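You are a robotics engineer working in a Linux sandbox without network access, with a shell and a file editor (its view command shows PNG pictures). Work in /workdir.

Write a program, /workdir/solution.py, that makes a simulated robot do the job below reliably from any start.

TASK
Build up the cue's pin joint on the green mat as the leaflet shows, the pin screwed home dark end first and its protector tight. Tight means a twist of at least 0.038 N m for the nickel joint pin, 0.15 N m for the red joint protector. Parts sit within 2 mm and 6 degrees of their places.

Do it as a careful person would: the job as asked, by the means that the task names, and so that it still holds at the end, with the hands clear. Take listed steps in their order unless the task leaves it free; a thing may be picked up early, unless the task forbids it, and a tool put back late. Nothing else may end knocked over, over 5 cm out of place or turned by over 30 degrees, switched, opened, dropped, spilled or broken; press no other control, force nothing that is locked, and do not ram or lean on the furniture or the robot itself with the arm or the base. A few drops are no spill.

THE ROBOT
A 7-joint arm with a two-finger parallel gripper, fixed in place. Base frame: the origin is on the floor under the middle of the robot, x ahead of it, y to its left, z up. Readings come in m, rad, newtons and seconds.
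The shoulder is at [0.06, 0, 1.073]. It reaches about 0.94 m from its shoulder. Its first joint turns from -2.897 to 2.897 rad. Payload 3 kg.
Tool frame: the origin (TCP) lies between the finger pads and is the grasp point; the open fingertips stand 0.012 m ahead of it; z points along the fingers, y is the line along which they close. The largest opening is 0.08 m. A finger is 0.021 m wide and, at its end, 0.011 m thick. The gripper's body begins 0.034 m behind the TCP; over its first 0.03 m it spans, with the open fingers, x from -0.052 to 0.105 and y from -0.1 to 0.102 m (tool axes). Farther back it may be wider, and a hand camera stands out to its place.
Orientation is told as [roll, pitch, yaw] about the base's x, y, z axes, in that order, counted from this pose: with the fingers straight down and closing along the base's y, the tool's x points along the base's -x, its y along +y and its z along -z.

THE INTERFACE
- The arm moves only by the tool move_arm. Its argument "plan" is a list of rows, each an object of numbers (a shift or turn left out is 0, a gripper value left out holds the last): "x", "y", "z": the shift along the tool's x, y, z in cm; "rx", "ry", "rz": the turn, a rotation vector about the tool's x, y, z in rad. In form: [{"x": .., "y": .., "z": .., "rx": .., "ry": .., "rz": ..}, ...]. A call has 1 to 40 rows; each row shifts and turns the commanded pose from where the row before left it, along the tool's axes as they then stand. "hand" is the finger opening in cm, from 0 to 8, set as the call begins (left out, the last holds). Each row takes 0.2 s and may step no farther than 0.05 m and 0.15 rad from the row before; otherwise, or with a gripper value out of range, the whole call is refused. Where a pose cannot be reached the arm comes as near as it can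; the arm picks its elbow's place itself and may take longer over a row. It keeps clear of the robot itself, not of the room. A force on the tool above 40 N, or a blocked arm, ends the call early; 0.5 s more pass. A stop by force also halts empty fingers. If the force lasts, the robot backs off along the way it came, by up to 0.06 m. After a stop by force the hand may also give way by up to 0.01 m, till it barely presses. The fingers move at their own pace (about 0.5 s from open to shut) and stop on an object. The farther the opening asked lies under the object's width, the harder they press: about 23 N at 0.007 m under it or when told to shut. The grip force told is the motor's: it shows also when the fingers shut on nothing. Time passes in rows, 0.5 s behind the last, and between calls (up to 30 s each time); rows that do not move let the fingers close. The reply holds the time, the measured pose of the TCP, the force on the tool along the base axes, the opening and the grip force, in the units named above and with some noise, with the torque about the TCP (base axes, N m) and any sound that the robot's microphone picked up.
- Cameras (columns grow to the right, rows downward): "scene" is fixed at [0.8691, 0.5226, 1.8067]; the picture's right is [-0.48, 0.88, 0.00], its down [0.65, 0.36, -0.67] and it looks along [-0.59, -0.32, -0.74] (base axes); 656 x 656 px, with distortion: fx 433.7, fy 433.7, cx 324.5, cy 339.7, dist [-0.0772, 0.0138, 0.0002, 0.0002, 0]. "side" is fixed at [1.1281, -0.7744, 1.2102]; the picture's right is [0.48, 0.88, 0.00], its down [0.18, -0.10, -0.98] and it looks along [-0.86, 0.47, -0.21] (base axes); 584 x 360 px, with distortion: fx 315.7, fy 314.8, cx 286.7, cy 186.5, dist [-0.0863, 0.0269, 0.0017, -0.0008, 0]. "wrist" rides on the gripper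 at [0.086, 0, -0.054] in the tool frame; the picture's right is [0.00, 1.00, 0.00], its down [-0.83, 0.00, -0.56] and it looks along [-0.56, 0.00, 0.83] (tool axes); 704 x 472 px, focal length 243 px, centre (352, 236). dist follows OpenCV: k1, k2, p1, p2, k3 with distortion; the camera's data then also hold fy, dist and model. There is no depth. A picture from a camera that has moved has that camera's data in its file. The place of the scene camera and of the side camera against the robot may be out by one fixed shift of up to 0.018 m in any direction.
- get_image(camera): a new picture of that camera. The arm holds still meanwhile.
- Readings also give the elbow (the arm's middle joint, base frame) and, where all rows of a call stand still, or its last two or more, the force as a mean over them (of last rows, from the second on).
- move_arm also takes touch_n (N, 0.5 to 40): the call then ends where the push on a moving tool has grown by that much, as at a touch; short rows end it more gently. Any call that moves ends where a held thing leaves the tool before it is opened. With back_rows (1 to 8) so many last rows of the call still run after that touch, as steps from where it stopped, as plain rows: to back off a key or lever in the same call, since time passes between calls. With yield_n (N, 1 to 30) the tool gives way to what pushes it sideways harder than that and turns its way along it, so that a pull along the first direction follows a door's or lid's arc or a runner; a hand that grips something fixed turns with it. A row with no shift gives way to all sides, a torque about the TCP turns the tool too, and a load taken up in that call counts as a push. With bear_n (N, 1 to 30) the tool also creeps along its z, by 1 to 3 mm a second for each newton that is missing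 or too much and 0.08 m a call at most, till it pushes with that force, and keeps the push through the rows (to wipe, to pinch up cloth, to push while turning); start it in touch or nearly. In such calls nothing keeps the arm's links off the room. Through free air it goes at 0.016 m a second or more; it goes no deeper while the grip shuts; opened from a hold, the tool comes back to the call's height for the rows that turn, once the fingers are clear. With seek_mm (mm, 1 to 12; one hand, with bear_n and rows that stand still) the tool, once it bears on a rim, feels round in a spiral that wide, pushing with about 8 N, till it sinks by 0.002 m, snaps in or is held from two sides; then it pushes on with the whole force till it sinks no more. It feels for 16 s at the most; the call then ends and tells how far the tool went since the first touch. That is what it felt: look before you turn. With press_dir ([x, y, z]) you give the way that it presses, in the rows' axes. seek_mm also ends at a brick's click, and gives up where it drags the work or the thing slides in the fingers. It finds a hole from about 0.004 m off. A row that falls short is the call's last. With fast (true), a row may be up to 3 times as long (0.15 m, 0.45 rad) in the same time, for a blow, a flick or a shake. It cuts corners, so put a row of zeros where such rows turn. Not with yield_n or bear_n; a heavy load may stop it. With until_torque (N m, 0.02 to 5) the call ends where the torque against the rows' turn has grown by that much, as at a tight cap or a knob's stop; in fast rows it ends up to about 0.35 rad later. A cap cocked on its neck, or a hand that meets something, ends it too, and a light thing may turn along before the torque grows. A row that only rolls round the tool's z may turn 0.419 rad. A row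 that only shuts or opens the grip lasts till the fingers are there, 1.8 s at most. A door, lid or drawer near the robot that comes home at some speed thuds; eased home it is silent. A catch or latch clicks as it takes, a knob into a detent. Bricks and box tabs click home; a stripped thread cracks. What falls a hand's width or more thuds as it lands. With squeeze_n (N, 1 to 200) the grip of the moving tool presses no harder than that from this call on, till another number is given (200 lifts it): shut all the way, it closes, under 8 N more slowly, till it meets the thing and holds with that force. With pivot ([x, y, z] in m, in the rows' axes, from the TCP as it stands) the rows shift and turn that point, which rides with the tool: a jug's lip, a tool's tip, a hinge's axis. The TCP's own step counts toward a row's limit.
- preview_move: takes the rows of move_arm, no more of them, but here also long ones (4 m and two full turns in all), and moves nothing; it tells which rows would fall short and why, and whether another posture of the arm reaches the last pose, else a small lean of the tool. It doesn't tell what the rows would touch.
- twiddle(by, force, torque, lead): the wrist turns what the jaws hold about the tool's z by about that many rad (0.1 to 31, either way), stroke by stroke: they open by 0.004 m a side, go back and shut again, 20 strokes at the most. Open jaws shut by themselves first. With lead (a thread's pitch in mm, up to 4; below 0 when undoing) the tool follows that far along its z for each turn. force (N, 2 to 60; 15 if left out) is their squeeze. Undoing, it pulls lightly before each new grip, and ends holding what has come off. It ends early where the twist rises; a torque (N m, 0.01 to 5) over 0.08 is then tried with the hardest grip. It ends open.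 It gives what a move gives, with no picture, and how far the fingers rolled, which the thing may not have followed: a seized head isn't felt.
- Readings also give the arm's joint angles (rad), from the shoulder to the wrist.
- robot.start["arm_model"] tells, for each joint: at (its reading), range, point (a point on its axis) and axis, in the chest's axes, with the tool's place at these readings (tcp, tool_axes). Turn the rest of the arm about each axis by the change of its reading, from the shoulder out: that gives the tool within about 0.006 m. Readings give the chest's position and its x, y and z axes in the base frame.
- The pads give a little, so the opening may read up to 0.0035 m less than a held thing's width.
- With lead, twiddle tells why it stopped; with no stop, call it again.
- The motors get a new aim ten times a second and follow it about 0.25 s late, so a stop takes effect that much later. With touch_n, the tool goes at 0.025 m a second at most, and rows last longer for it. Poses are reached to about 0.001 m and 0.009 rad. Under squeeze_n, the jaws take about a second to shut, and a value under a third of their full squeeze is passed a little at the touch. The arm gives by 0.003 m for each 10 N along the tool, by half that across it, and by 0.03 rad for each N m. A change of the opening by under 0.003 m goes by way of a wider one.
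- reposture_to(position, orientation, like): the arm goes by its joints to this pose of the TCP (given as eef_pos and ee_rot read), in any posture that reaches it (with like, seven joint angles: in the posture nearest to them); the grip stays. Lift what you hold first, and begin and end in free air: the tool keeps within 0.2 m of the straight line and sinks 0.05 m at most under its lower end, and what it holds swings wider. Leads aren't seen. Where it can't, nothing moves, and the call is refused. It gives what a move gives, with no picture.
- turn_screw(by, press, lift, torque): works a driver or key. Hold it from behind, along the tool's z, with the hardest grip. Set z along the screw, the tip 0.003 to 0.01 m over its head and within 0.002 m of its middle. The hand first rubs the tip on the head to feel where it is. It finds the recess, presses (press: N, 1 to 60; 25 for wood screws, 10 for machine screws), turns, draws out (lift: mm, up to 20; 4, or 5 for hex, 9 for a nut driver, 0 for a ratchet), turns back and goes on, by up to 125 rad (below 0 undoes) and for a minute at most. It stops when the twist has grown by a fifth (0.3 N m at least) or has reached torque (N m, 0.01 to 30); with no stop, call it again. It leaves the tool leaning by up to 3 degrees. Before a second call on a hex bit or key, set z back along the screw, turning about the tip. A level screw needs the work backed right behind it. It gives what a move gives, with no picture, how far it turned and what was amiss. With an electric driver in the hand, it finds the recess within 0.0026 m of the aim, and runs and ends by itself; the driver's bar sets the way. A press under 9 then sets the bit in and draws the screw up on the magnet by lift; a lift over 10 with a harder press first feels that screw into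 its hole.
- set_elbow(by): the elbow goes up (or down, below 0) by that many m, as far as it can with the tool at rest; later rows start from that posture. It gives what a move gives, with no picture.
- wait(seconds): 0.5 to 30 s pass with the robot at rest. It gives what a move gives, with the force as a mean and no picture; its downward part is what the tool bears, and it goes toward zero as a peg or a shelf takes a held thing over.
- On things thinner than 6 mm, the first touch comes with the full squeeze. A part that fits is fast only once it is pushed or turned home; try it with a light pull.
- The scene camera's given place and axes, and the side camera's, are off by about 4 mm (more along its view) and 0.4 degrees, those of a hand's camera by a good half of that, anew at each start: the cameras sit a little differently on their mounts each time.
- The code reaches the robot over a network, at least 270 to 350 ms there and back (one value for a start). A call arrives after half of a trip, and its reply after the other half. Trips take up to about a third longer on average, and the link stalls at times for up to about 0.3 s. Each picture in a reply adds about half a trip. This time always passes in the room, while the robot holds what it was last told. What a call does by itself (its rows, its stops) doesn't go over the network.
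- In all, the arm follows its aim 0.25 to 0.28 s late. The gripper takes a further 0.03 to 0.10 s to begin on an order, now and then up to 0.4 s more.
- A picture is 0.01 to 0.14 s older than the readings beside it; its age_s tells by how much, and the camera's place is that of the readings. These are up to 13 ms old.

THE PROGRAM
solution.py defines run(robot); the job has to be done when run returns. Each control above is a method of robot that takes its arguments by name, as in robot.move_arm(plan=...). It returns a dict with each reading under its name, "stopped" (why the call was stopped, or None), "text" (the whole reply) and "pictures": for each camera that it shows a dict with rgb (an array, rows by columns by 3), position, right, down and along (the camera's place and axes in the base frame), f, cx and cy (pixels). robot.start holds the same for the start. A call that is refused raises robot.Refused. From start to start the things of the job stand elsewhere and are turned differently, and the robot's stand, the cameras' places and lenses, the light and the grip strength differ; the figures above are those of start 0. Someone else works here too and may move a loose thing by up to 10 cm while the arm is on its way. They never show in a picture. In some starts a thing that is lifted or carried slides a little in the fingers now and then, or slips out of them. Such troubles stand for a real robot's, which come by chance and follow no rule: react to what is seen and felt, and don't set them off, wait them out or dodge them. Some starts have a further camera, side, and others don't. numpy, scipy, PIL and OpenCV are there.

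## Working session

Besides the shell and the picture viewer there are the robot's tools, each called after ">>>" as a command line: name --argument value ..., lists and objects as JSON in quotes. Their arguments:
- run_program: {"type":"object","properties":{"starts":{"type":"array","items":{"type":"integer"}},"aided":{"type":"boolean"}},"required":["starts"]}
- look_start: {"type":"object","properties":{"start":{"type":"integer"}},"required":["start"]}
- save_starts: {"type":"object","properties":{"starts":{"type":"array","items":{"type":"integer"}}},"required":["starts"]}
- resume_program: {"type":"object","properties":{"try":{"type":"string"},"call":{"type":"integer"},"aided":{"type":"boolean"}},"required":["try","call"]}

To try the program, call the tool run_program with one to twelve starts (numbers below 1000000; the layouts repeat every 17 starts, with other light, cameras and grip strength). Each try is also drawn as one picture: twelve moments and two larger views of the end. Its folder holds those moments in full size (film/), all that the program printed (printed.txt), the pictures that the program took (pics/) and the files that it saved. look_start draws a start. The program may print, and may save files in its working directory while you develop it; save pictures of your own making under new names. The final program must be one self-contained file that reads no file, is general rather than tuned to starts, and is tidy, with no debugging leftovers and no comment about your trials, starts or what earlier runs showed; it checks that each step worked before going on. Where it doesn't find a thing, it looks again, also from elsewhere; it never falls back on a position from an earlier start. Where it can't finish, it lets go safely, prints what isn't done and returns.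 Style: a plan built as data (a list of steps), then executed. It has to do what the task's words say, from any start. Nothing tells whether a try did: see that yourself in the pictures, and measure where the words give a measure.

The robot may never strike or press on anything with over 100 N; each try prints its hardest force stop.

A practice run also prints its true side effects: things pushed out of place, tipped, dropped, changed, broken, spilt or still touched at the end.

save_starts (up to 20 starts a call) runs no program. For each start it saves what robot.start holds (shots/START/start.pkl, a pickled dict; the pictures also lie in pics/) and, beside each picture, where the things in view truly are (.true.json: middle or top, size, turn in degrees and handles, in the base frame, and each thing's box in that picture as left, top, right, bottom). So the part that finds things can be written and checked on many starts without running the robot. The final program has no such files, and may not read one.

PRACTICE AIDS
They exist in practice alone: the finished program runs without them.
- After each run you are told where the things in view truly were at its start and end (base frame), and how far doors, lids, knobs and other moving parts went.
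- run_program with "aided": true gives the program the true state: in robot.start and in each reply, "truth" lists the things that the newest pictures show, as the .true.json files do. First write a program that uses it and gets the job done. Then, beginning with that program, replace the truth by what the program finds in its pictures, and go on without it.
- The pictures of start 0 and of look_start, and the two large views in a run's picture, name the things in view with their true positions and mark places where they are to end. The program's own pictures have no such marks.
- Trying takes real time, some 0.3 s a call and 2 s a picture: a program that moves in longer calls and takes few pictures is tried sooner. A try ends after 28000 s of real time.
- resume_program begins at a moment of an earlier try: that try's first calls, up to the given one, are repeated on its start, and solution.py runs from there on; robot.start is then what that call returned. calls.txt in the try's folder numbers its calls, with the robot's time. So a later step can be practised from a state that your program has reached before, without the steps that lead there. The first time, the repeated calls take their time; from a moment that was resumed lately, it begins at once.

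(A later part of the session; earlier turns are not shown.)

View /workdir/v/m.png

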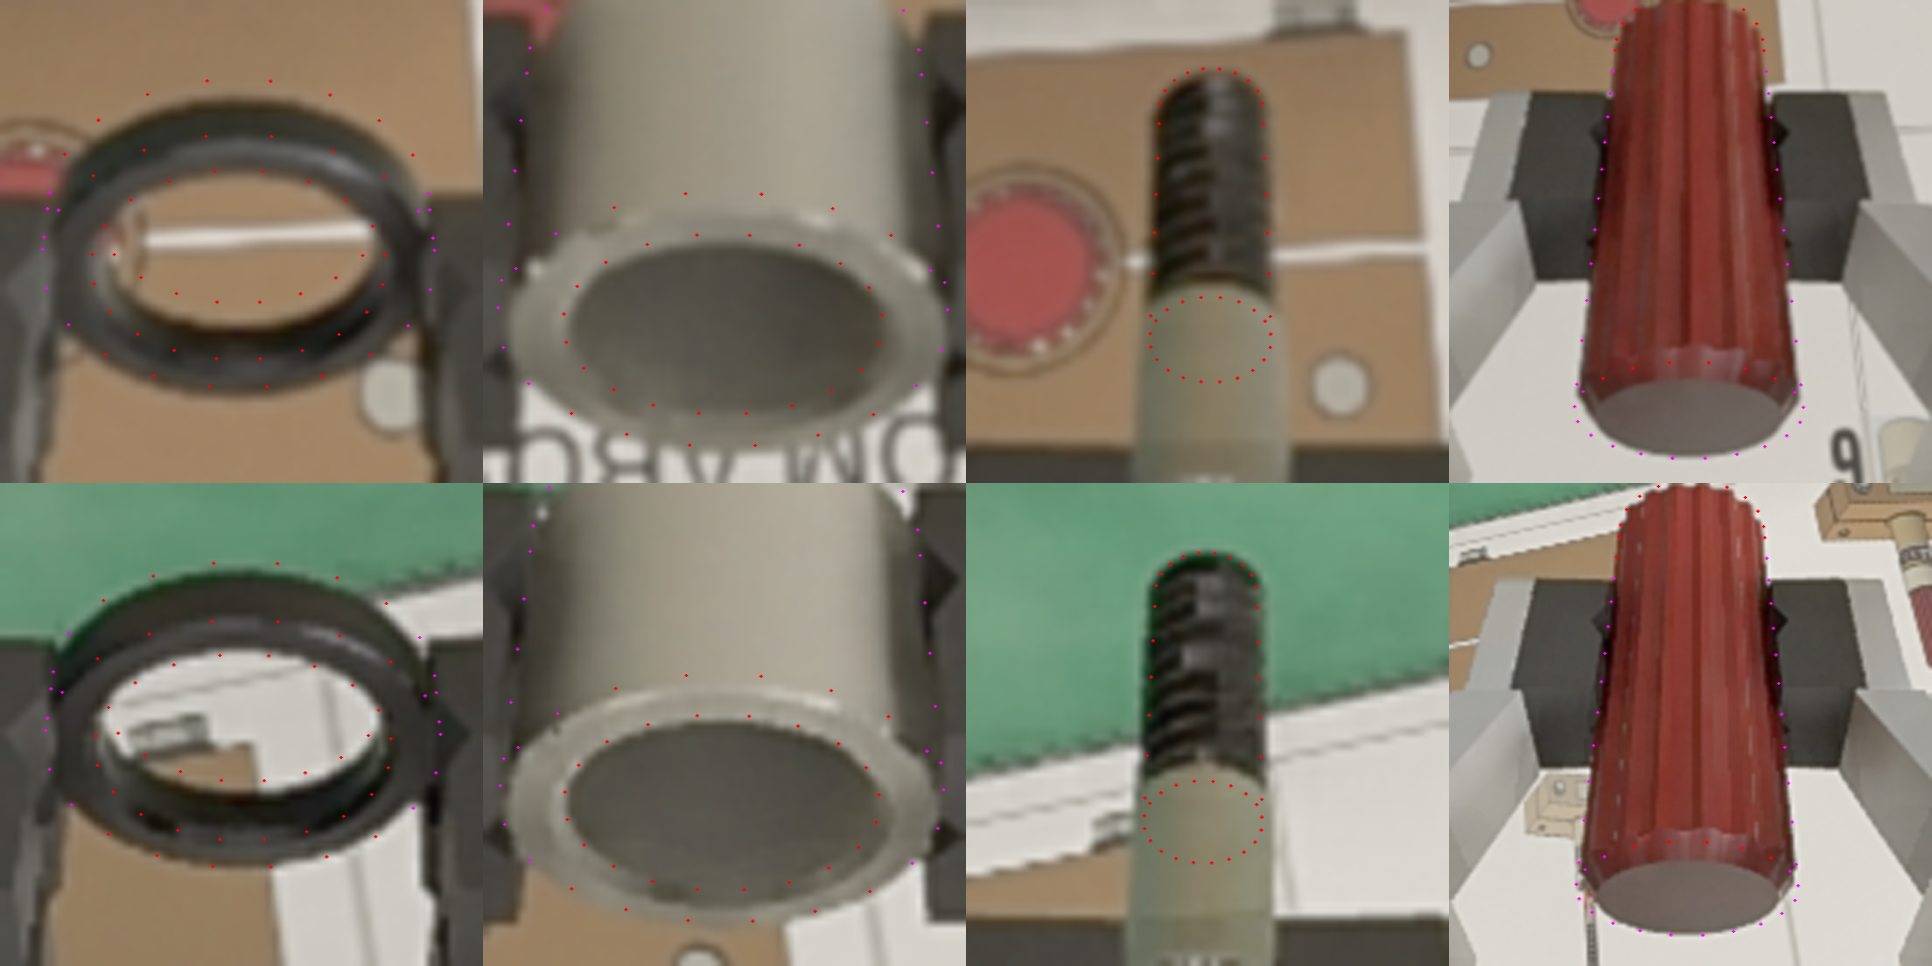

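```bash
cd /workdir && wc -l src/*.py && cat src/a_head.py src/b_view.py src/c_shapes.py
```

```text
  102 src/a_head.py
  159 src/b_view.py
  133 src/c_shapes.py
  125 src/d_scene.py
  176 src/e_parts.py
  174 src/f_arm.py
  109 src/g_grasp.py
  393 src/h_job.py
 1371 total
"""Build the cue's pin joint on the green mat.

The hand camera is calibrated against the mat's outline, the parts are found by
fitting their shapes to the edges in several pictures, and each is then put on
the cue by touch, in the leaflet's order.
"""
from dataclasses import dataclass, replace
from itertools import product

import cv2
import numpy as np
from scipy.spatial.transform import Rotation

MM = 0.001
UP = np.array([0.0, 0.0, 1.0])
FINGERS_DOWN = np.diag([-1.0, 1.0, -1.0])


class Trouble(Exception):
    """A step went wrong in a way that another attempt may mend."""


class GiveUp(Exception):
    """The job cannot be carried on."""


# --------------------------------------------------------------------------
# Geometry
# --------------------------------------------------------------------------

def unit(v):
    v = np.asarray(v, float)
    return v / np.maximum(np.linalg.norm(v, axis=-1, keepdims=True), 1e-12)


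def turn(rotvec):
    return Rotation.from_rotvec(rotvec).as_matrix()


def rotation_between(axes, other):
    """The rotation vector, in the first axes, that turns them into the other."""
    return Rotation.from_matrix(axes.T @ other).as_rotvec()


def heading(angle):
    return np.array([np.cos(angle), np.sin(angle), 0.0])


def wrap(angle):
    return (angle + np.pi) % (2 * np.pi) - np.pi


def tilt_of(axis):
    """Angle between an axis, taken either way round, and the vertical."""
    return float(np.arccos(min(1.0, abs(axis[2]))))


def across(axis):
    """Two unit vectors square to each axis and to one another."""
    helper = np.where(np.abs(axis[..., 2:]) < 0.9, UP, [1.0, 0.0, 0.0])
    first = unit(np.cross(helper, axis))
    return first, np.cross(axis, first)


def hand_axes(yaw, lean=0.0):
    """Tool axes with the camera looking toward yaw and the fingers leaning that way."""
    return turn(yaw * UP) @ FINGERS_DOWN @ turn([0.0, -lean, 0.0])


@dataclass
class Frame:
    """A place and three axes (the columns of axes)."""
    origin: np.ndarray
    axes: np.ndarray

    def to_world(self, points):
        return np.asarray(points, float) @ self.axes.T + self.origin

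    def to_local(self, points):
        return (np.asarray(points, float) - self.origin) @ self.axes

    def compose(self, inner):
        return Frame(self.to_world(inner.origin), self.axes @ inner.axes)

    def inverse(self):
        return Frame(-self.origin @ self.axes, self.axes.T)

    def shifted(self, by):
        return Frame(self.origin + by, self.axes)

    def at_height(self, height):
        return Frame(np.append(self.origin[:2], height), self.axes)

    @property
    def yaw(self):
        return float(np.arctan2(-self.axes[0, 1], self.axes[1, 1]))


def level_frame(origin, yaw):
    return Frame(np.asarray(origin, float), turn(yaw * UP))


# --------------------------------------------------------------------------
# Pictures
# --------------------------------------------------------------------------

def sample(image, pixels, method=cv2.INTER_LINEAR):
    """Values of an image at an array of (column, row) positions."""
    flat = np.asarray(pixels, np.float32).reshape(-1, 2)
    count = len(flat)
    flat = np.pad(flat, ((0, 512 - count % 512), (0, 0))).reshape(-1, 512, 2)
    values = cv2.remap(image, flat, None, method, borderMode=cv2.BORDER_REPLICATE)
    values = values.reshape(-1, *image.shape[2:])[:count]
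    return values.reshape(np.shape(pixels)[:-1] + image.shape[2:])


def tones(rgb):
    """Logarithmic brightness and two colour differences, which shade leaves alone."""
    r, g, b = np.moveaxis(np.log(rgb + 14.0), -1, 0)
    return np.stack([(r + g + b) / 3, r - g, g - b], -1).astype(np.float32)


def grain(tone):
    """Products (xx, yy, xy) of the tone's gradient, evened out in strength."""
    dx, dy = (cv2.Scharr(tone, -1, *order, scale=0.1) for order in ((1, 0), (0, 1)))
    xx, yy, xy = (np.einsum("ijk,ijk->ij", *pair) for pair in ((dx, dx), (dy, dy), (dx, dy)))
    size = np.sqrt(xx + yy) + 1e-6
    return np.stack([xx, yy, xy], -1) / (size * (size + 0.25))[..., None]


def camera_of(picture):
    axes = np.column_stack([picture["right"], picture["down"], picture["along"]])
    return Frame(np.array(picture["position"], float), Rotation.from_matrix(axes).as_matrix())


class View:
    """A picture together with its camera."""

    def __init__(self, picture, camera=None):
        self.rgb = cv2.GaussianBlur(np.asarray(picture["rgb"], np.float32)[..., :3], (0, 0), 0.55)
        self.tone = tones(self.rgb)
        self.camera = camera or camera_of(picture)
        self.focal = np.array([picture["f"], picture.get("fy") or picture["f"]])
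        self.centre = np.array([picture["cx"], picture["cy"]]) - 0.5
        self.distortion = picture.get("dist")
        self.clear = np.zeros(self.rgb.shape[:2], np.uint8)
        self.clear[3:-3, 3:-3] = 1
        self.grain = {0: grain(cv2.resize(self.tone, None, fx=2, fy=2, interpolation=cv2.INTER_CUBIC))}
        self.likeness = {}
        self.green = np.clip((-self.tone[..., 1] - 0.15) / 0.15, 0, 1) * (self.tone[..., 2] > 0.08)

    def balance(self, mat_tone):
        """Take the mat's tone as the origin of all tones."""
        self.tone = self.tone - np.float32(mat_tone)
        self.likeness = {}

    def like(self, shape):
        """Image of how well each pixel's tone suits a shape, 0 to 1."""
        if shape not in self.likeness:
            off = (self.tone - np.float32(shape.tone)) / np.float32(shape.spread)
            self.likeness[shape] = np.exp(-0.5 * np.einsum("ijk,ijk->ij", off, off))
        return self.likeness[shape]

    def pixels(self, local):
        """Picture positions of points given in the camera's axes."""
        flat = local[..., :2] / np.maximum(local[..., 2:], 1e-3)
        if self.distortion is not None:
            k1, k2, _, _, k3 = self.distortion
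            r2 = np.minimum(np.sum(flat * flat, -1, keepdims=True), 2.0)
            flat = flat * (1 + r2 * (k1 + r2 * (k2 + r2 * k3)))
        return np.clip(flat * self.focal + self.centre, -9999, 9999)

    def project(self, points):
        return self.pixels(self.camera.to_local(points))

    def hide(self, corners):
        """Mark what lies behind a convex body as not seen."""
        hull = cv2.convexHull(np.round(self.project(corners)).astype(np.int32))
        cv2.fillConvexPoly(self.clear, hull, 0)
        cv2.polylines(self.clear, [hull], True, 0, 3)

    def sees(self, pixels):
        return sample(self.clear, pixels, cv2.INTER_NEAREST) > 0

    def read(self, image, points):
        """Values of an image of this view at points in space, and which of them are seen."""
        pixels = self.project(points)
        return sample(image, pixels), self.sees(pixels)

    def edge_support(self, edges, blur):
        """How much of the edges shows in the picture, running the same way, and their length, in pixels."""
        if blur not in self.grain:
            self.grain[blur] = cv2.GaussianBlur(self.grain[0], (0, 0), 2 * blur)
        points, steps = edges
        pixels = self.project(points)
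        dx, dy = np.moveaxis(10 * (self.project(points + 0.1 * steps) - pixels), -1, 0)
        length, seen = np.hypot(dx, dy) + 1e-9, self.sees(pixels)
        xx, yy, xy = np.moveaxis(sample(self.grain[blur], 2 * pixels + 0.5), -1, 0)
        shown = (xx * dy * dy + yy * dx * dx - 2 * xy * dx * dy) / length
        return np.sum(seen * shown, -1), np.sum(seen * length, -1)


def edge_score(views, edges_for, blur):
    """Share, up to 1, of a shape's edges that the views bear out."""
    shown, length = np.sum([view.edge_support(edges_for(view), blur) for view in views], 0)
    return shown / (length + 5.0)


def contrast(views, image_of, region_for):
    """Mean of an image at the inner points of a region less that at the outer ones, where seen."""
    sums = 0.0
    for view in views:
        readings = [view.read(image_of(view), points) for points in region_for(view)]
        sums = sums + np.array([[(value * seen).mean(-1), seen.mean(-1)] for value, seen in readings])
    (inside, inside_seen), (outside, outside_seen) = sums
    return inside / (inside_seen + 0.3) - outside / (outside_seen + 0.01)


def search(score, start, spread, rounds=8, count=120):
    """Climb a score by drawing guesses ever closer about the best ones."""
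    random = np.random.default_rng(0)
    spread = np.asarray(spread, float)
    mean, shape = np.zeros(len(spread)), np.eye(len(spread))
    for _ in range(rounds):
        draws = mean + random.standard_normal((count, len(spread))) @ np.linalg.cholesky(shape).T
        draws[0] = mean
        best = draws[np.argsort(-score(start + draws * spread))[:count // 8]]
        shape = 0.8 * (best - mean).T @ (best - mean) / len(best) + 0.1 * shape
        mean = best.mean(0)
    found = start + mean * spread
    return found, float(score(found[None])[0])


def fit_edges(views, edges_at, start, spread):
    """Parameters at which edges_at(parameters, view) best meets the views, and the score."""
    found, spread = np.asarray(start, float), np.asarray(spread, float)
    for blur, share in ((1.2, 1.0), (0, 0.3)):
        found, score = search(lambda guesses: edge_score(views, lambda view: edges_at(guesses, view), blur),
                              found, spread * share)
    return found, score


def straight_edges(segments, spacing):
    """Points along line segments, each with the step that it stands for."""
    points, steps = [], []
    for start, end in np.asarray(segments, float):
        count = max(2, int(np.linalg.norm(end - start) / spacing))
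        points.append(start + np.outer((np.arange(count) + 0.5) / count, end - start))
        steps.append(np.tile((end - start) / count, (count, 1)))
    return np.concatenate(points), np.concatenate(steps)


def placed(points, poses):
    """Points of a level thing at each of several poses (x, y, z, yaw)."""
    return points @ turn(poses[:, 3:4] * UP).transpose(0, 2, 1) + poses[:, None, :3]


def placed_edges(edges, poses):
    return placed(edges[0], poses), placed(edges[1], poses * [0, 0, 0, 1])


# --------------------------------------------------------------------------
# Round things
# --------------------------------------------------------------------------

@dataclass(frozen=True)
class Shape:
    """A tube, or a rod where the bore is 0, with its tone against the mat's and the spread of it."""
    name: str
    radius: float
    bore: float
    length: float
    tone: tuple = ()
    spread: tuple = ()

    @property
    def thin(self):
        return self.length < self.radius


BLACK = Shape("black joint ring", 11.2 * MM, 8.4 * MM, 4 * MM, (-0.3, 0.48, -0.24), (0.45, 0.12, 0.08))
PURPLE = Shape("purple stitch ring", 11.3 * MM, 8.3 * MM, 6 * MM, (0.2, 0.69, -0.34), (0.7, 0.10, 0.07))
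BRASS = Shape("brass joint ring", 11.3 * MM, 8.3 * MM, 4 * MM, (0.5, 0.57, -0.03), (0.7, 0.06, 0.09))
COLLAR = Shape("cream joint collar", 11.4 * MM, 8.1 * MM, 16 * MM, (0.65, 0.55, -0.22), (0.45, 0.06, 0.06))
PIN = Shape("nickel joint pin", 4.5 * MM, 0.0, 74 * MM, (0.2, 0.55, -0.22), (0.7, 0.08, 0.08))
DARK_END = Shape("pin's dark end", 3.9 * MM, 0.0, 23.5 * MM, (-0.7, 0.65, -0.18), (0.45, 0.2, 0.15))
PROTECTOR = Shape("red joint protector", 10.9 * MM, 0.0, 47 * MM, (-0.4, 1.35, -0.12), (0.9, 0.25, 0.2))
TENON = Shape("tenon", 7.8 * MM, 4.8 * MM, 30 * MM)
CUE = Shape("cue", 11.4 * MM, 0.0, 82 * MM)
PEG = Shape("peg", 10 * MM, 0.0, 2 * 21 * MM)
HOLDER = Shape("pin holder", 10 * MM, 0.0, 2 * 30 * MM)
BUMP = Shape("something met", 4 * MM, 0.0, 4 * MM)
WOOD = Shape("wood", 0.0, 0.0, 0.0, (0.4, 0.73, 0.0), (0.5, 0.08, 0.09))
SCREWED = PIN, PROTECTOR


@dataclass
class Thing:
    """A shape somewhere. Where its ends differ, the axis points to the one that goes on top."""
    shape: Shape
    centre: np.ndarray
    axis: np.ndarray
    score: float = 0.0

    @property
    def foot(self):
        return self.centre - self.axis * self.shape.length / 2

    @property
    def lying(self):
        return tilt_of(self.axis) > 1.0

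    def out_of(self, frame):
        return replace(self, centre=frame.to_world(self.centre), axis=frame.axes @ self.axis)

    def within(self, frame):
        return self.out_of(frame.inverse())

    def skin(self, spacing=4 * MM):
        """Points on the outer wall."""
        radius, length = self.shape.radius, self.shape.length
        angles = np.linspace(0, 2 * np.pi, int(2 * np.pi * radius / spacing) + 1, endpoint=False)
        first, second = across(self.axis)
        rim = radius * (np.outer(np.cos(angles), first) + np.outer(np.sin(angles), second))
        levels = np.linspace(-length / 2, length / 2, int(length / spacing) + 2)
        return (self.centre + rim + levels[:, None, None] * self.axis).reshape(-1, 3)


def resting_height(shape, axes):
    """Height of a shape's centre over the plane that it touches."""
    upright = np.abs(axes[..., 2])
    return shape.length / 2 * upright + shape.radius * np.sqrt(np.maximum(1 - upright ** 2, 0))


def facing(centres, axes, eye):
    """For each tube: its axis and its radius toward the eye, a third direction, the eye's offsets."""
    ray = eye - centres
    height = np.sum(ray * axes, -1, keepdims=True)
    toward = ray - height * axes + 1e-7
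    axes = axes * np.where(height < 0, -1.0, 1.0)
    distance = np.linalg.norm(toward, axis=-1, keepdims=True)
    toward = toward / distance
    return axes[:, None], toward[:, None], np.cross(axes, toward)[:, None], np.abs(height), distance


def tube_edges(shape, centres, axes, eye):
    """Rims and outlines of tubes as seen from the eye; a hidden point gets no step."""
    up, toward, side, height, distance = facing(centres, axes, eye)
    half, count = shape.length / 2, 20
    angles = (np.arange(count) + 0.5) * 2 * np.pi / count
    cos, sin = np.cos(angles), np.sin(angles)
    outward = cos[:, None] * toward + sin[:, None] * side
    around = (cos[:, None] * side - sin[:, None] * toward) * 2 * np.pi / count
    front = cos > shape.radius / distance
    face = (height > half) & (cos > -2)
    rims = [(shape.radius, half, front | face), (shape.radius, -half, front)]
    if shape.bore:
        slant = distance / np.maximum(height, 1e-4)
        rims += [(shape.bore, half, face), (shape.bore, -half, cos < -slant * half / shape.bore)]
    points = [centres[:, None] + level * up + radius * outward for radius, level, _ in rims]
    steps = [radius * around * seen[..., None] for radius, _, seen in rims]
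    count = int(shape.length / (4 * MM)) + 1
    levels = ((np.arange(count) + 0.5) / count - 0.5)[:, None] * shape.length
    graze = np.minimum(shape.radius / distance, 1.0)[..., None]
    for way in (-1, 1):
        flank = shape.radius * (graze * toward + way * np.sqrt(1 - graze ** 2) * side)
        points.append(centres[:, None] + flank + levels * up)
        steps.append(np.repeat(up * shape.length / count, count, 1))
    return np.concatenate(points, 1), np.concatenate(steps, 1)


def tube_region(shape, centres, axes, eye):
    """Points that must show the tubes' own colour, and points just outside their outline."""
    up, toward, side, _, _ = facing(centres, axes, eye)
    angles = (np.arange(16) + 0.5) * np.pi / 8
    cos, sin = np.cos(angles)[:, None], np.sin(angles)[:, None]
    outward = cos * toward + sin * side
    half = shape.length / 2
    scatter = np.sin(np.arange(16) * 2.4)[:, None]
    wall = (shape.radius + shape.bore) / 2
    body = wall * outward + up * (half - 1 * MM) * (scatter if half > 5 * MM else 1.0)
    halo = (shape.radius + 3 * MM) * outward - np.sign(cos) * (half + 2 * MM) * up
    if half > 5 * MM:
        halo = np.concatenate([halo, (shape.radius + 3 * MM) * np.sign(sin) * side + scatter * half * up], 1)
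    return centres[:, None] + body, centres[:, None] + halo


def varied(thing, changes):
    """Centres and axes of a thing shifted (x, y, z) and tipped (two ways) by each change."""
    first, second = across(thing.axis)
    axes = thing.axis + changes[:, 3:4] * first + changes[:, 4:5] * second
    return thing.centre + changes[:, :3], unit(axes)
```

```bash
cd /workdir && cat src/d_scene.py src/e_parts.py
```

```text
# --------------------------------------------------------------------------
# The work place. Its frame lies on the bench under the cue, y away from the robot.
# --------------------------------------------------------------------------

@dataclass(frozen=True)
class Block:
    """A box that stands on the bench, about its frame's y offset."""
    half_x: float
    half_y: float
    height: float
    y: float = 0.0

    def edges(self, spacing, grown=0.0):
        """The outline of the top."""
        x, y = self.half_x + grown, self.half_y + grown
        corners = np.array([(-x, -y, 0), (x, -y, 0), (x, y, 0), (-x, y, 0)]) + (0, self.y, self.height)
        return straight_edges(np.stack([corners, np.roll(corners, 1, 0)], 1), spacing)

    def bands(self, spacing, offsets):
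        return np.concatenate([self.edges(spacing, offset)[0] for offset in offsets])

    def top_points(self, spacing):
        x, y = np.meshgrid(*[np.linspace(-half, half, int(2 * half / spacing) + 2) for half in (self.half_x, self.half_y)])
        return np.column_stack([x.ravel(), y.ravel() + self.y, np.full(x.size, self.height)])

    def covers(self, points, margin=0.0):
        return ((np.abs(points[..., 0]) < self.half_x + margin)
                & (np.abs(points[..., 1] - self.y) < self.half_y + margin))


MAT = Block(181.6 * MM, 189.6 * MM, 0.0, -53.4 * MM)
CLAMP = Block(52.3 * MM, 30.2 * MM, 27.3 * MM)
BOARD = Block(162 * MM, 32 * MM, 10 * MM)
PEG_PLACES = np.array([-135, -81, -27, 27, 81, 135]) * MM
HOLDER_PLACE = 81 * MM
SHOULDER_HEIGHT = 52 * MM
CUE_HEIGHT = 82 * MM
BAND_OFFSETS = np.array([3, 9, 20]) * MM


def rough_mat(view, height):
    """Middle and heading (up to a quarter turn) of the green mat in one picture, or None."""
    step = 4 * MM
    x, y = np.meshgrid(*[np.arange(-1.2, 1.2, step)] * 2)
    green, seen = view.read(view.green, np.stack([x, y, np.full_like(x, height)], -1))
    mask = cv2.morphologyEx(((green > 0.5) & seen).astype(np.uint8), cv2.MORPH_OPEN, np.ones((2, 2)))
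    _, labels, stats, _ = cv2.connectedComponentsWithStats(mask)
    mask[stats[labels, cv2.CC_STAT_AREA] * step ** 2 < 0.004] = 0
    mask = cv2.morphologyEx(mask, cv2.MORPH_CLOSE, np.ones((21, 21)))
    patches = cv2.findContours(mask, cv2.RETR_EXTERNAL, cv2.CHAIN_APPROX_SIMPLE)[0]
    for patch in sorted(patches, key=cv2.contourArea, reverse=True):
        middle, sides, degrees = cv2.minAreaRect(patch)
        if min(sides) * step < MAT.half_x:
            continue
        scale = (MAT.half_x + MAT.half_y) / (np.mean(sides) * step)
        point = np.append(np.array(middle) * step - 1.2, height)
        point = view.camera.origin + scale * (point - view.camera.origin)
        square = max(sides) < 1.5 * min(sides) and cv2.contourArea(patch) > 0.5 * np.prod(sides)
        if square and 0.6 < scale < 1.5 and np.hypot(*point[:2]) < 1.0:
            return point, np.radians(degrees)
    return None


def find_station(views, middle, yaw):
    """Pose of the work place from the outlines of the mat and the clamp, or None."""
    green = np.concatenate([MAT.bands(0.05, -BAND_OFFSETS), CLAMP.bands(0.02, BAND_OFFSETS + 4 * MM)])
    other = np.concatenate([MAT.bands(0.05, BAND_OFFSETS), CLAMP.bands(0.02, -BAND_OFFSETS)])

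    def score(poses):
        region = placed(green, poses), placed(other, poses)
        return contrast(views, lambda view: view.green, lambda view: region)

    turns = yaw + np.arange(4) * np.pi / 2
    tries = [search(score, np.append(middle - MAT.y * heading(angle + np.pi / 2), angle), [0.02, 0.02, 0.02, 0.04])
             for angle in turns]
    pose, best = max(tries, key=lambda found: found[1])
    return refine_station(views, level_frame(pose[:3], pose[3]), 3 * MM) if best > 0.5 else None


def refine_station(views, station, spread):
    edges = [np.concatenate(both) for both in zip(MAT.edges(0.015), CLAMP.edges(0.005))]
    pose, _ = fit_edges(views, lambda poses, view: placed_edges(edges, poses),
                        np.append(station.origin, station.yaw), [spread] * 3 + [3 * spread])
    return level_frame(pose[:3], pose[3])


def find_cue(views, station):
    """The point on the bench under the cue's axis, from the outline of its tenon."""
    middle = (CUE_HEIGHT - TENON.length / 2) * UP

    def edges_at(centres, view):
        return tube_edges(TENON, centres, np.tile(UP, (len(centres), 1)), view.camera.origin)

    centre, _ = fit_edges(views, edges_at, station.origin + middle, [1.5 * MM, 1.5 * MM, 0.5 * MM])
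    return np.append(centre[:2], (centre[2] - middle[2] + station.origin[2]) / 2)


def mat_tone(views, station):
    points = station.to_world(MAT.bands(0.01, [-0.03, -0.06, -0.09]))
    samples = []
    for view in views:
        green, seen = view.read(view.green, points)
        samples.append(view.read(view.tone, points)[0][seen & (green > 0.9)])
    return np.median(np.concatenate(samples), 0)


def find_board(views, station):
    """Pose of the parts board, or None."""
    wood, other = BOARD.bands(0.03, -BAND_OFFSETS[:2]), BOARD.bands(0.03, BAND_OFFSETS[:2] + 3 * MM)

    def score(poses):
        region = placed(wood, poses), placed(other, poses)
        return contrast(views[:3], lambda view: view.like(WOOD), lambda view: region)

    x, y, yaw = np.meshgrid(np.arange(-0.15, 0.151, 0.03), np.arange(-0.27, 0.1, 0.012), np.arange(-0.6, 0.61, 0.1))
    poses = np.column_stack([station.to_world(np.column_stack([x.flat, y.flat, 0 * x.ravel()])),
                             station.yaw + yaw.ravel()])
    pose, best = search(score, poses[np.argmax(score(poses))], [0.02, 0.02, 1e-6, 0.04])
    if best < 0.25:
        return None
    edges = BOARD.edges(0.008)
    pose, _ = fit_edges(views, lambda poses, view: placed_edges(edges, poses), pose, [3 * MM, 3 * MM, 1e-6, 0.01])
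    return level_frame(pose[:3], pose[3])


# --------------------------------------------------------------------------
# Finding the parts
# --------------------------------------------------------------------------

FOUND_SCORE, SURE_SCORE = 0.38, 0.48


def colour_score(views, colour, shape, centres, axes):
    """How well tubes of a shape show the colour of a (possibly other) shape."""
    return np.maximum(0, contrast(views, lambda view: view.like(colour),
                                  lambda view: tube_region(shape, centres, axes, view.camera.origin)))


def match_score(views, shape, centres, axes, blur=0):
    """How well tubes suit the views, in outline and in colour."""
    shown = edge_score(views, lambda view: tube_edges(shape, centres, axes, view.camera.origin), blur)
    return shown + 0.2 * np.sqrt(colour_score(views, shape, shape, centres, axes))


def scored(views, shape, centre, axis):
    """A thing with its match score, lowered where the colour is rather that of another ring."""
    pose = shape, centre[None], axis[None]
    own = colour_score(views, shape, *pose)[0]
    rival = max(colour_score(views, colour, *pose)[0] for colour in (BLACK, PURPLE, BRASS, shape)) if shape.thin else own
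    return Thing(shape, centre, axis, match_score(views, *pose)[0] - 0.25 * (rival - own) / (rival + 0.02))


def refit(views, thing, spread, blurs=(1.0, 0)):
    """The thing at its best match nearby; spread is that of x, y, z and the two ways of tipping."""
    change, spread = np.zeros(5), np.maximum(spread, 1e-9)
    for stage, blur in enumerate(blurs):
        def score(changes):
            return (match_score(views, thing.shape, *varied(thing, changes), blur)
                    - 0.003 * np.sum((changes / spread) ** 2, -1))
        change, _ = search(score, change, spread * 0.4 ** stage, rounds=7, count=96)
    centres, axes = varied(thing, change[None])
    return scored(views, thing.shape, centres[0], axes[0])


def foot_darkness(views, thing):
    """How much darker the foot end is than the other: the protector's bore, the pin's dark end."""
    darkness = []
    for way in (-thing.axis, thing.axis):
        end = thing.centre + way * thing.shape.length / 2
        if thing.shape is PIN:
            points, facing_views = end - np.outer(np.linspace(4, 16, 7) * MM, way), views
        else:
            points = end + 2 * MM * np.concatenate([across(way), np.negative(across(way))])
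            facing_views = [view for view in views if unit(view.camera.origin - end) @ way > 0.2]
        readings = [view.read(view.tone, points) for view in facing_views]
        values = [tone[0] for tones_read, seen in readings for tone in tones_read[seen]]
        darkness.append(-np.median(values) if values else np.nan)
    return darkness[0] - darkness[1]


def ring_response(views, points, step):
    """For a level grid of points: how clearly a circle of the rings' size shows about each."""
    x, y = step * np.mgrid[-10:11, -10:11][::-1]
    radius = np.hypot(x, y) + 1e-9
    band = np.exp(-0.5 * ((radius - BRASS.radius + 1 * MM) / (1.5 * MM)) ** 2) / radius ** 2
    kernels = band * (x * x - y * y), band * 2 * x * y
    total = 0.0
    for view in views:
        tone, seen = view.read(view.tone, points)
        xx, yy, xy = np.moveaxis(grain(tone) * seen[..., None], -1, 0)
        total = total + cv2.filter2D(xx - yy, -1, kernels[0]) + cv2.filter2D(2 * xy, -1, kernels[1])
    return total / len(views) / np.sum(band * radius ** 2)


class Bench:
    """What is known of the work place: the station, the parts board and the loose parts."""

    STEP = 1.5 * MM
    GRID = np.stack(np.meshgrid(np.arange(-0.30, 0.30, STEP), np.arange(-0.27, 0.12, STEP), [0.0]), -1)[:, :, 0]

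    def __init__(self, station, board):
        self.station, self.board = station, board
        self.parts = {}

    def others(self, shape):
        return [thing for thing in self.parts.values() if thing.shape is not shape]

    def floor(self, points):
        """Height of the surface under points."""
        on_board = BOARD.covers(self.board.to_local(points))
        on_clamp = CLAMP.covers(self.station.to_local(points))
        return self.station.origin[2] + BOARD.height * on_board + CLAMP.height * on_clamp

    def grounded(self, shape, centres, axes):
        """Centres raised or lowered until the tubes touch the surface under their lowest point."""
        upright = np.abs(axes[..., 2:])
        downhill = unit(axes * axes[..., 2:] - UP) * (upright < 0.999)
        heights = self.floor(centres + shape.radius * downhill * upright) + resting_height(shape, axes)
        return centres * [1, 1, 0] + UP * heights[..., None]

    def rating(self, thing):
        """A thing's score, less something for a pose in which it would hardly rest."""
        tilt = tilt_of(thing.axis)
        gap = abs(thing.centre - self.grounded(thing.shape, thing.centre, thing.axis))[2]
        propped = BOARD.covers(self.board.to_local(thing.centre), 15 * MM) or any(
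            np.linalg.norm(thing.centre - other.centre) < 26 * MM for other in self.others(thing.shape))
        if thing.lying:
            doubt = 0.2 if thing.shape.thin else 0.0 if tilt > 1.56 else 0.03
        else:
            doubt = 0.0 if tilt < 0.01 else 0.03 if propped else 0.2
        return thing.score - doubt - 20 * max(0.0, gap - 3 * MM)

    def settle(self, views, thing):
        """Fit a thing freely, and again as standing or lying level if it nearly does."""
        if thing.shape is PIN and not thing.lying:
            return refit(views, thing, [1.5 * MM, 1.5 * MM, 0, 0, 0])
        fits = [refit(views, thing, [2.5 * MM, 2.5 * MM, 2 * MM, 0.15, 0.15])]
        centre, tilt = fits[0].centre, tilt_of(fits[0].axis)
        if not 0.3 < tilt < 1.3:
            axis = unit(fits[0].axis * [1, 1, 0]) if tilt > 1 else UP
            level = Thing(thing.shape, self.grounded(thing.shape, centre, axis), axis)
            fits.append(refit(views, level, [2 * MM, 2 * MM, 0, 0.08 * (tilt > 1), 0]))
        return max(fits, key=self.rating)

    def peaks(self, response, count):
        """The places on the bench where a response on the grid is highest."""
        places = []
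        for _ in range(count):
            place = self.GRID[np.unravel_index(np.argmax(response), response.shape)]
            places.append(self.station.to_world(place))
            response = np.where(np.linalg.norm(self.GRID - place, axis=-1) < 0.018, -np.inf, response)
        return places

    def coloured_places(self, views, shape, count):
        """Places about the mat where the shape's colour gathers in all the views."""
        distance = self.STEP * np.hypot(*np.mgrid[-13:14, -13:14])
        inside = (distance < shape.radius + 1 * MM) & (distance > shape.bore - 3 * MM)
        outside = distance > shape.radius + 5 * MM
        responses = []
        for height in np.array([4, 9, 14, 20]) * MM:
            points = self.station.to_world(self.GRID + height * UP)
            values, seen = np.array([view.read(view.like(shape), points) for view in views]).swapaxes(0, 1)
            agreed = (np.sum(np.sqrt(values) * seen, 0) / (seen.sum(0) + 0.5)) ** 2
            within, around = (cv2.filter2D(agreed, -1, mask / mask.sum()) for mask in (inside, outside))
            responses.append((within - around) / (around + 0.03))
        return self.peaks(np.max(responses, 0), count)

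    def round_places(self, views, count):
        """Places about the mat where something round and flat lies, whatever its colour."""
        points = self.station.to_world(self.GRID)
        points[..., 2] = self.floor(points) + 3 * MM
        return self.peaks(ring_response(views, points, self.STEP), count)

    def likely_pose(self, views, shape, place, tilts):
        """The best pose of a shape near a place, at one of the given tilts."""
        count, step = (1, 1.5) if max(tilts) == 0 else (8, 3) if max(tilts) < 1 else (15, 3)
        shifts = np.mgrid[-6:6.1:step, -6:6.1:step, 0:1].reshape(3, -1).T * MM
        axes = [np.cos(tilt) * UP + np.sin(tilt) * heading(self.board.yaw + 2 * np.pi * k / count)
                for tilt in tilts for k in range(count)]
        centres, axes = np.tile(place + shifts, (len(axes), 1)), np.repeat(axes, len(shifts), 0)
        centres = self.grounded(shape, centres, axes)
        best = np.argmax(match_score(views, shape, centres, axes, blur=0.6))
        return scored(views, shape, centres[best], axes[best])

    def candidates(self, views, shape, round_places):
        """Matches for a shape that are none of the other known parts, the best first."""
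        def ranked(things):
            free = [thing for thing in things
                    if all(np.linalg.norm(thing.centre - other.centre) > 9 * MM for other in self.others(shape))]
            return sorted(free, key=self.rating, reverse=True)

        if shape is PIN:
            holder = self.board.to_world([HOLDER_PLACE, 0, BOARD.height + PIN.length / 2])
            standing = self.settle(views, Thing(PIN, holder, UP))
            if standing.score > FOUND_SCORE:
                return [standing]
        ways = [[0.0], [0.5, 0.8]] + [[np.pi / 2]] * (not shape.thin)
        poses = [self.likely_pose(views, shape, place, tilts)
                 for place in self.coloured_places(views, shape, 6) for tilts in ways]
        poses += [self.likely_pose(views, shape, place, [0.0]) for place in round_places if shape.thin]
        return ranked(self.settle(views, pose) for pose in ranked(poses)[:4])
```

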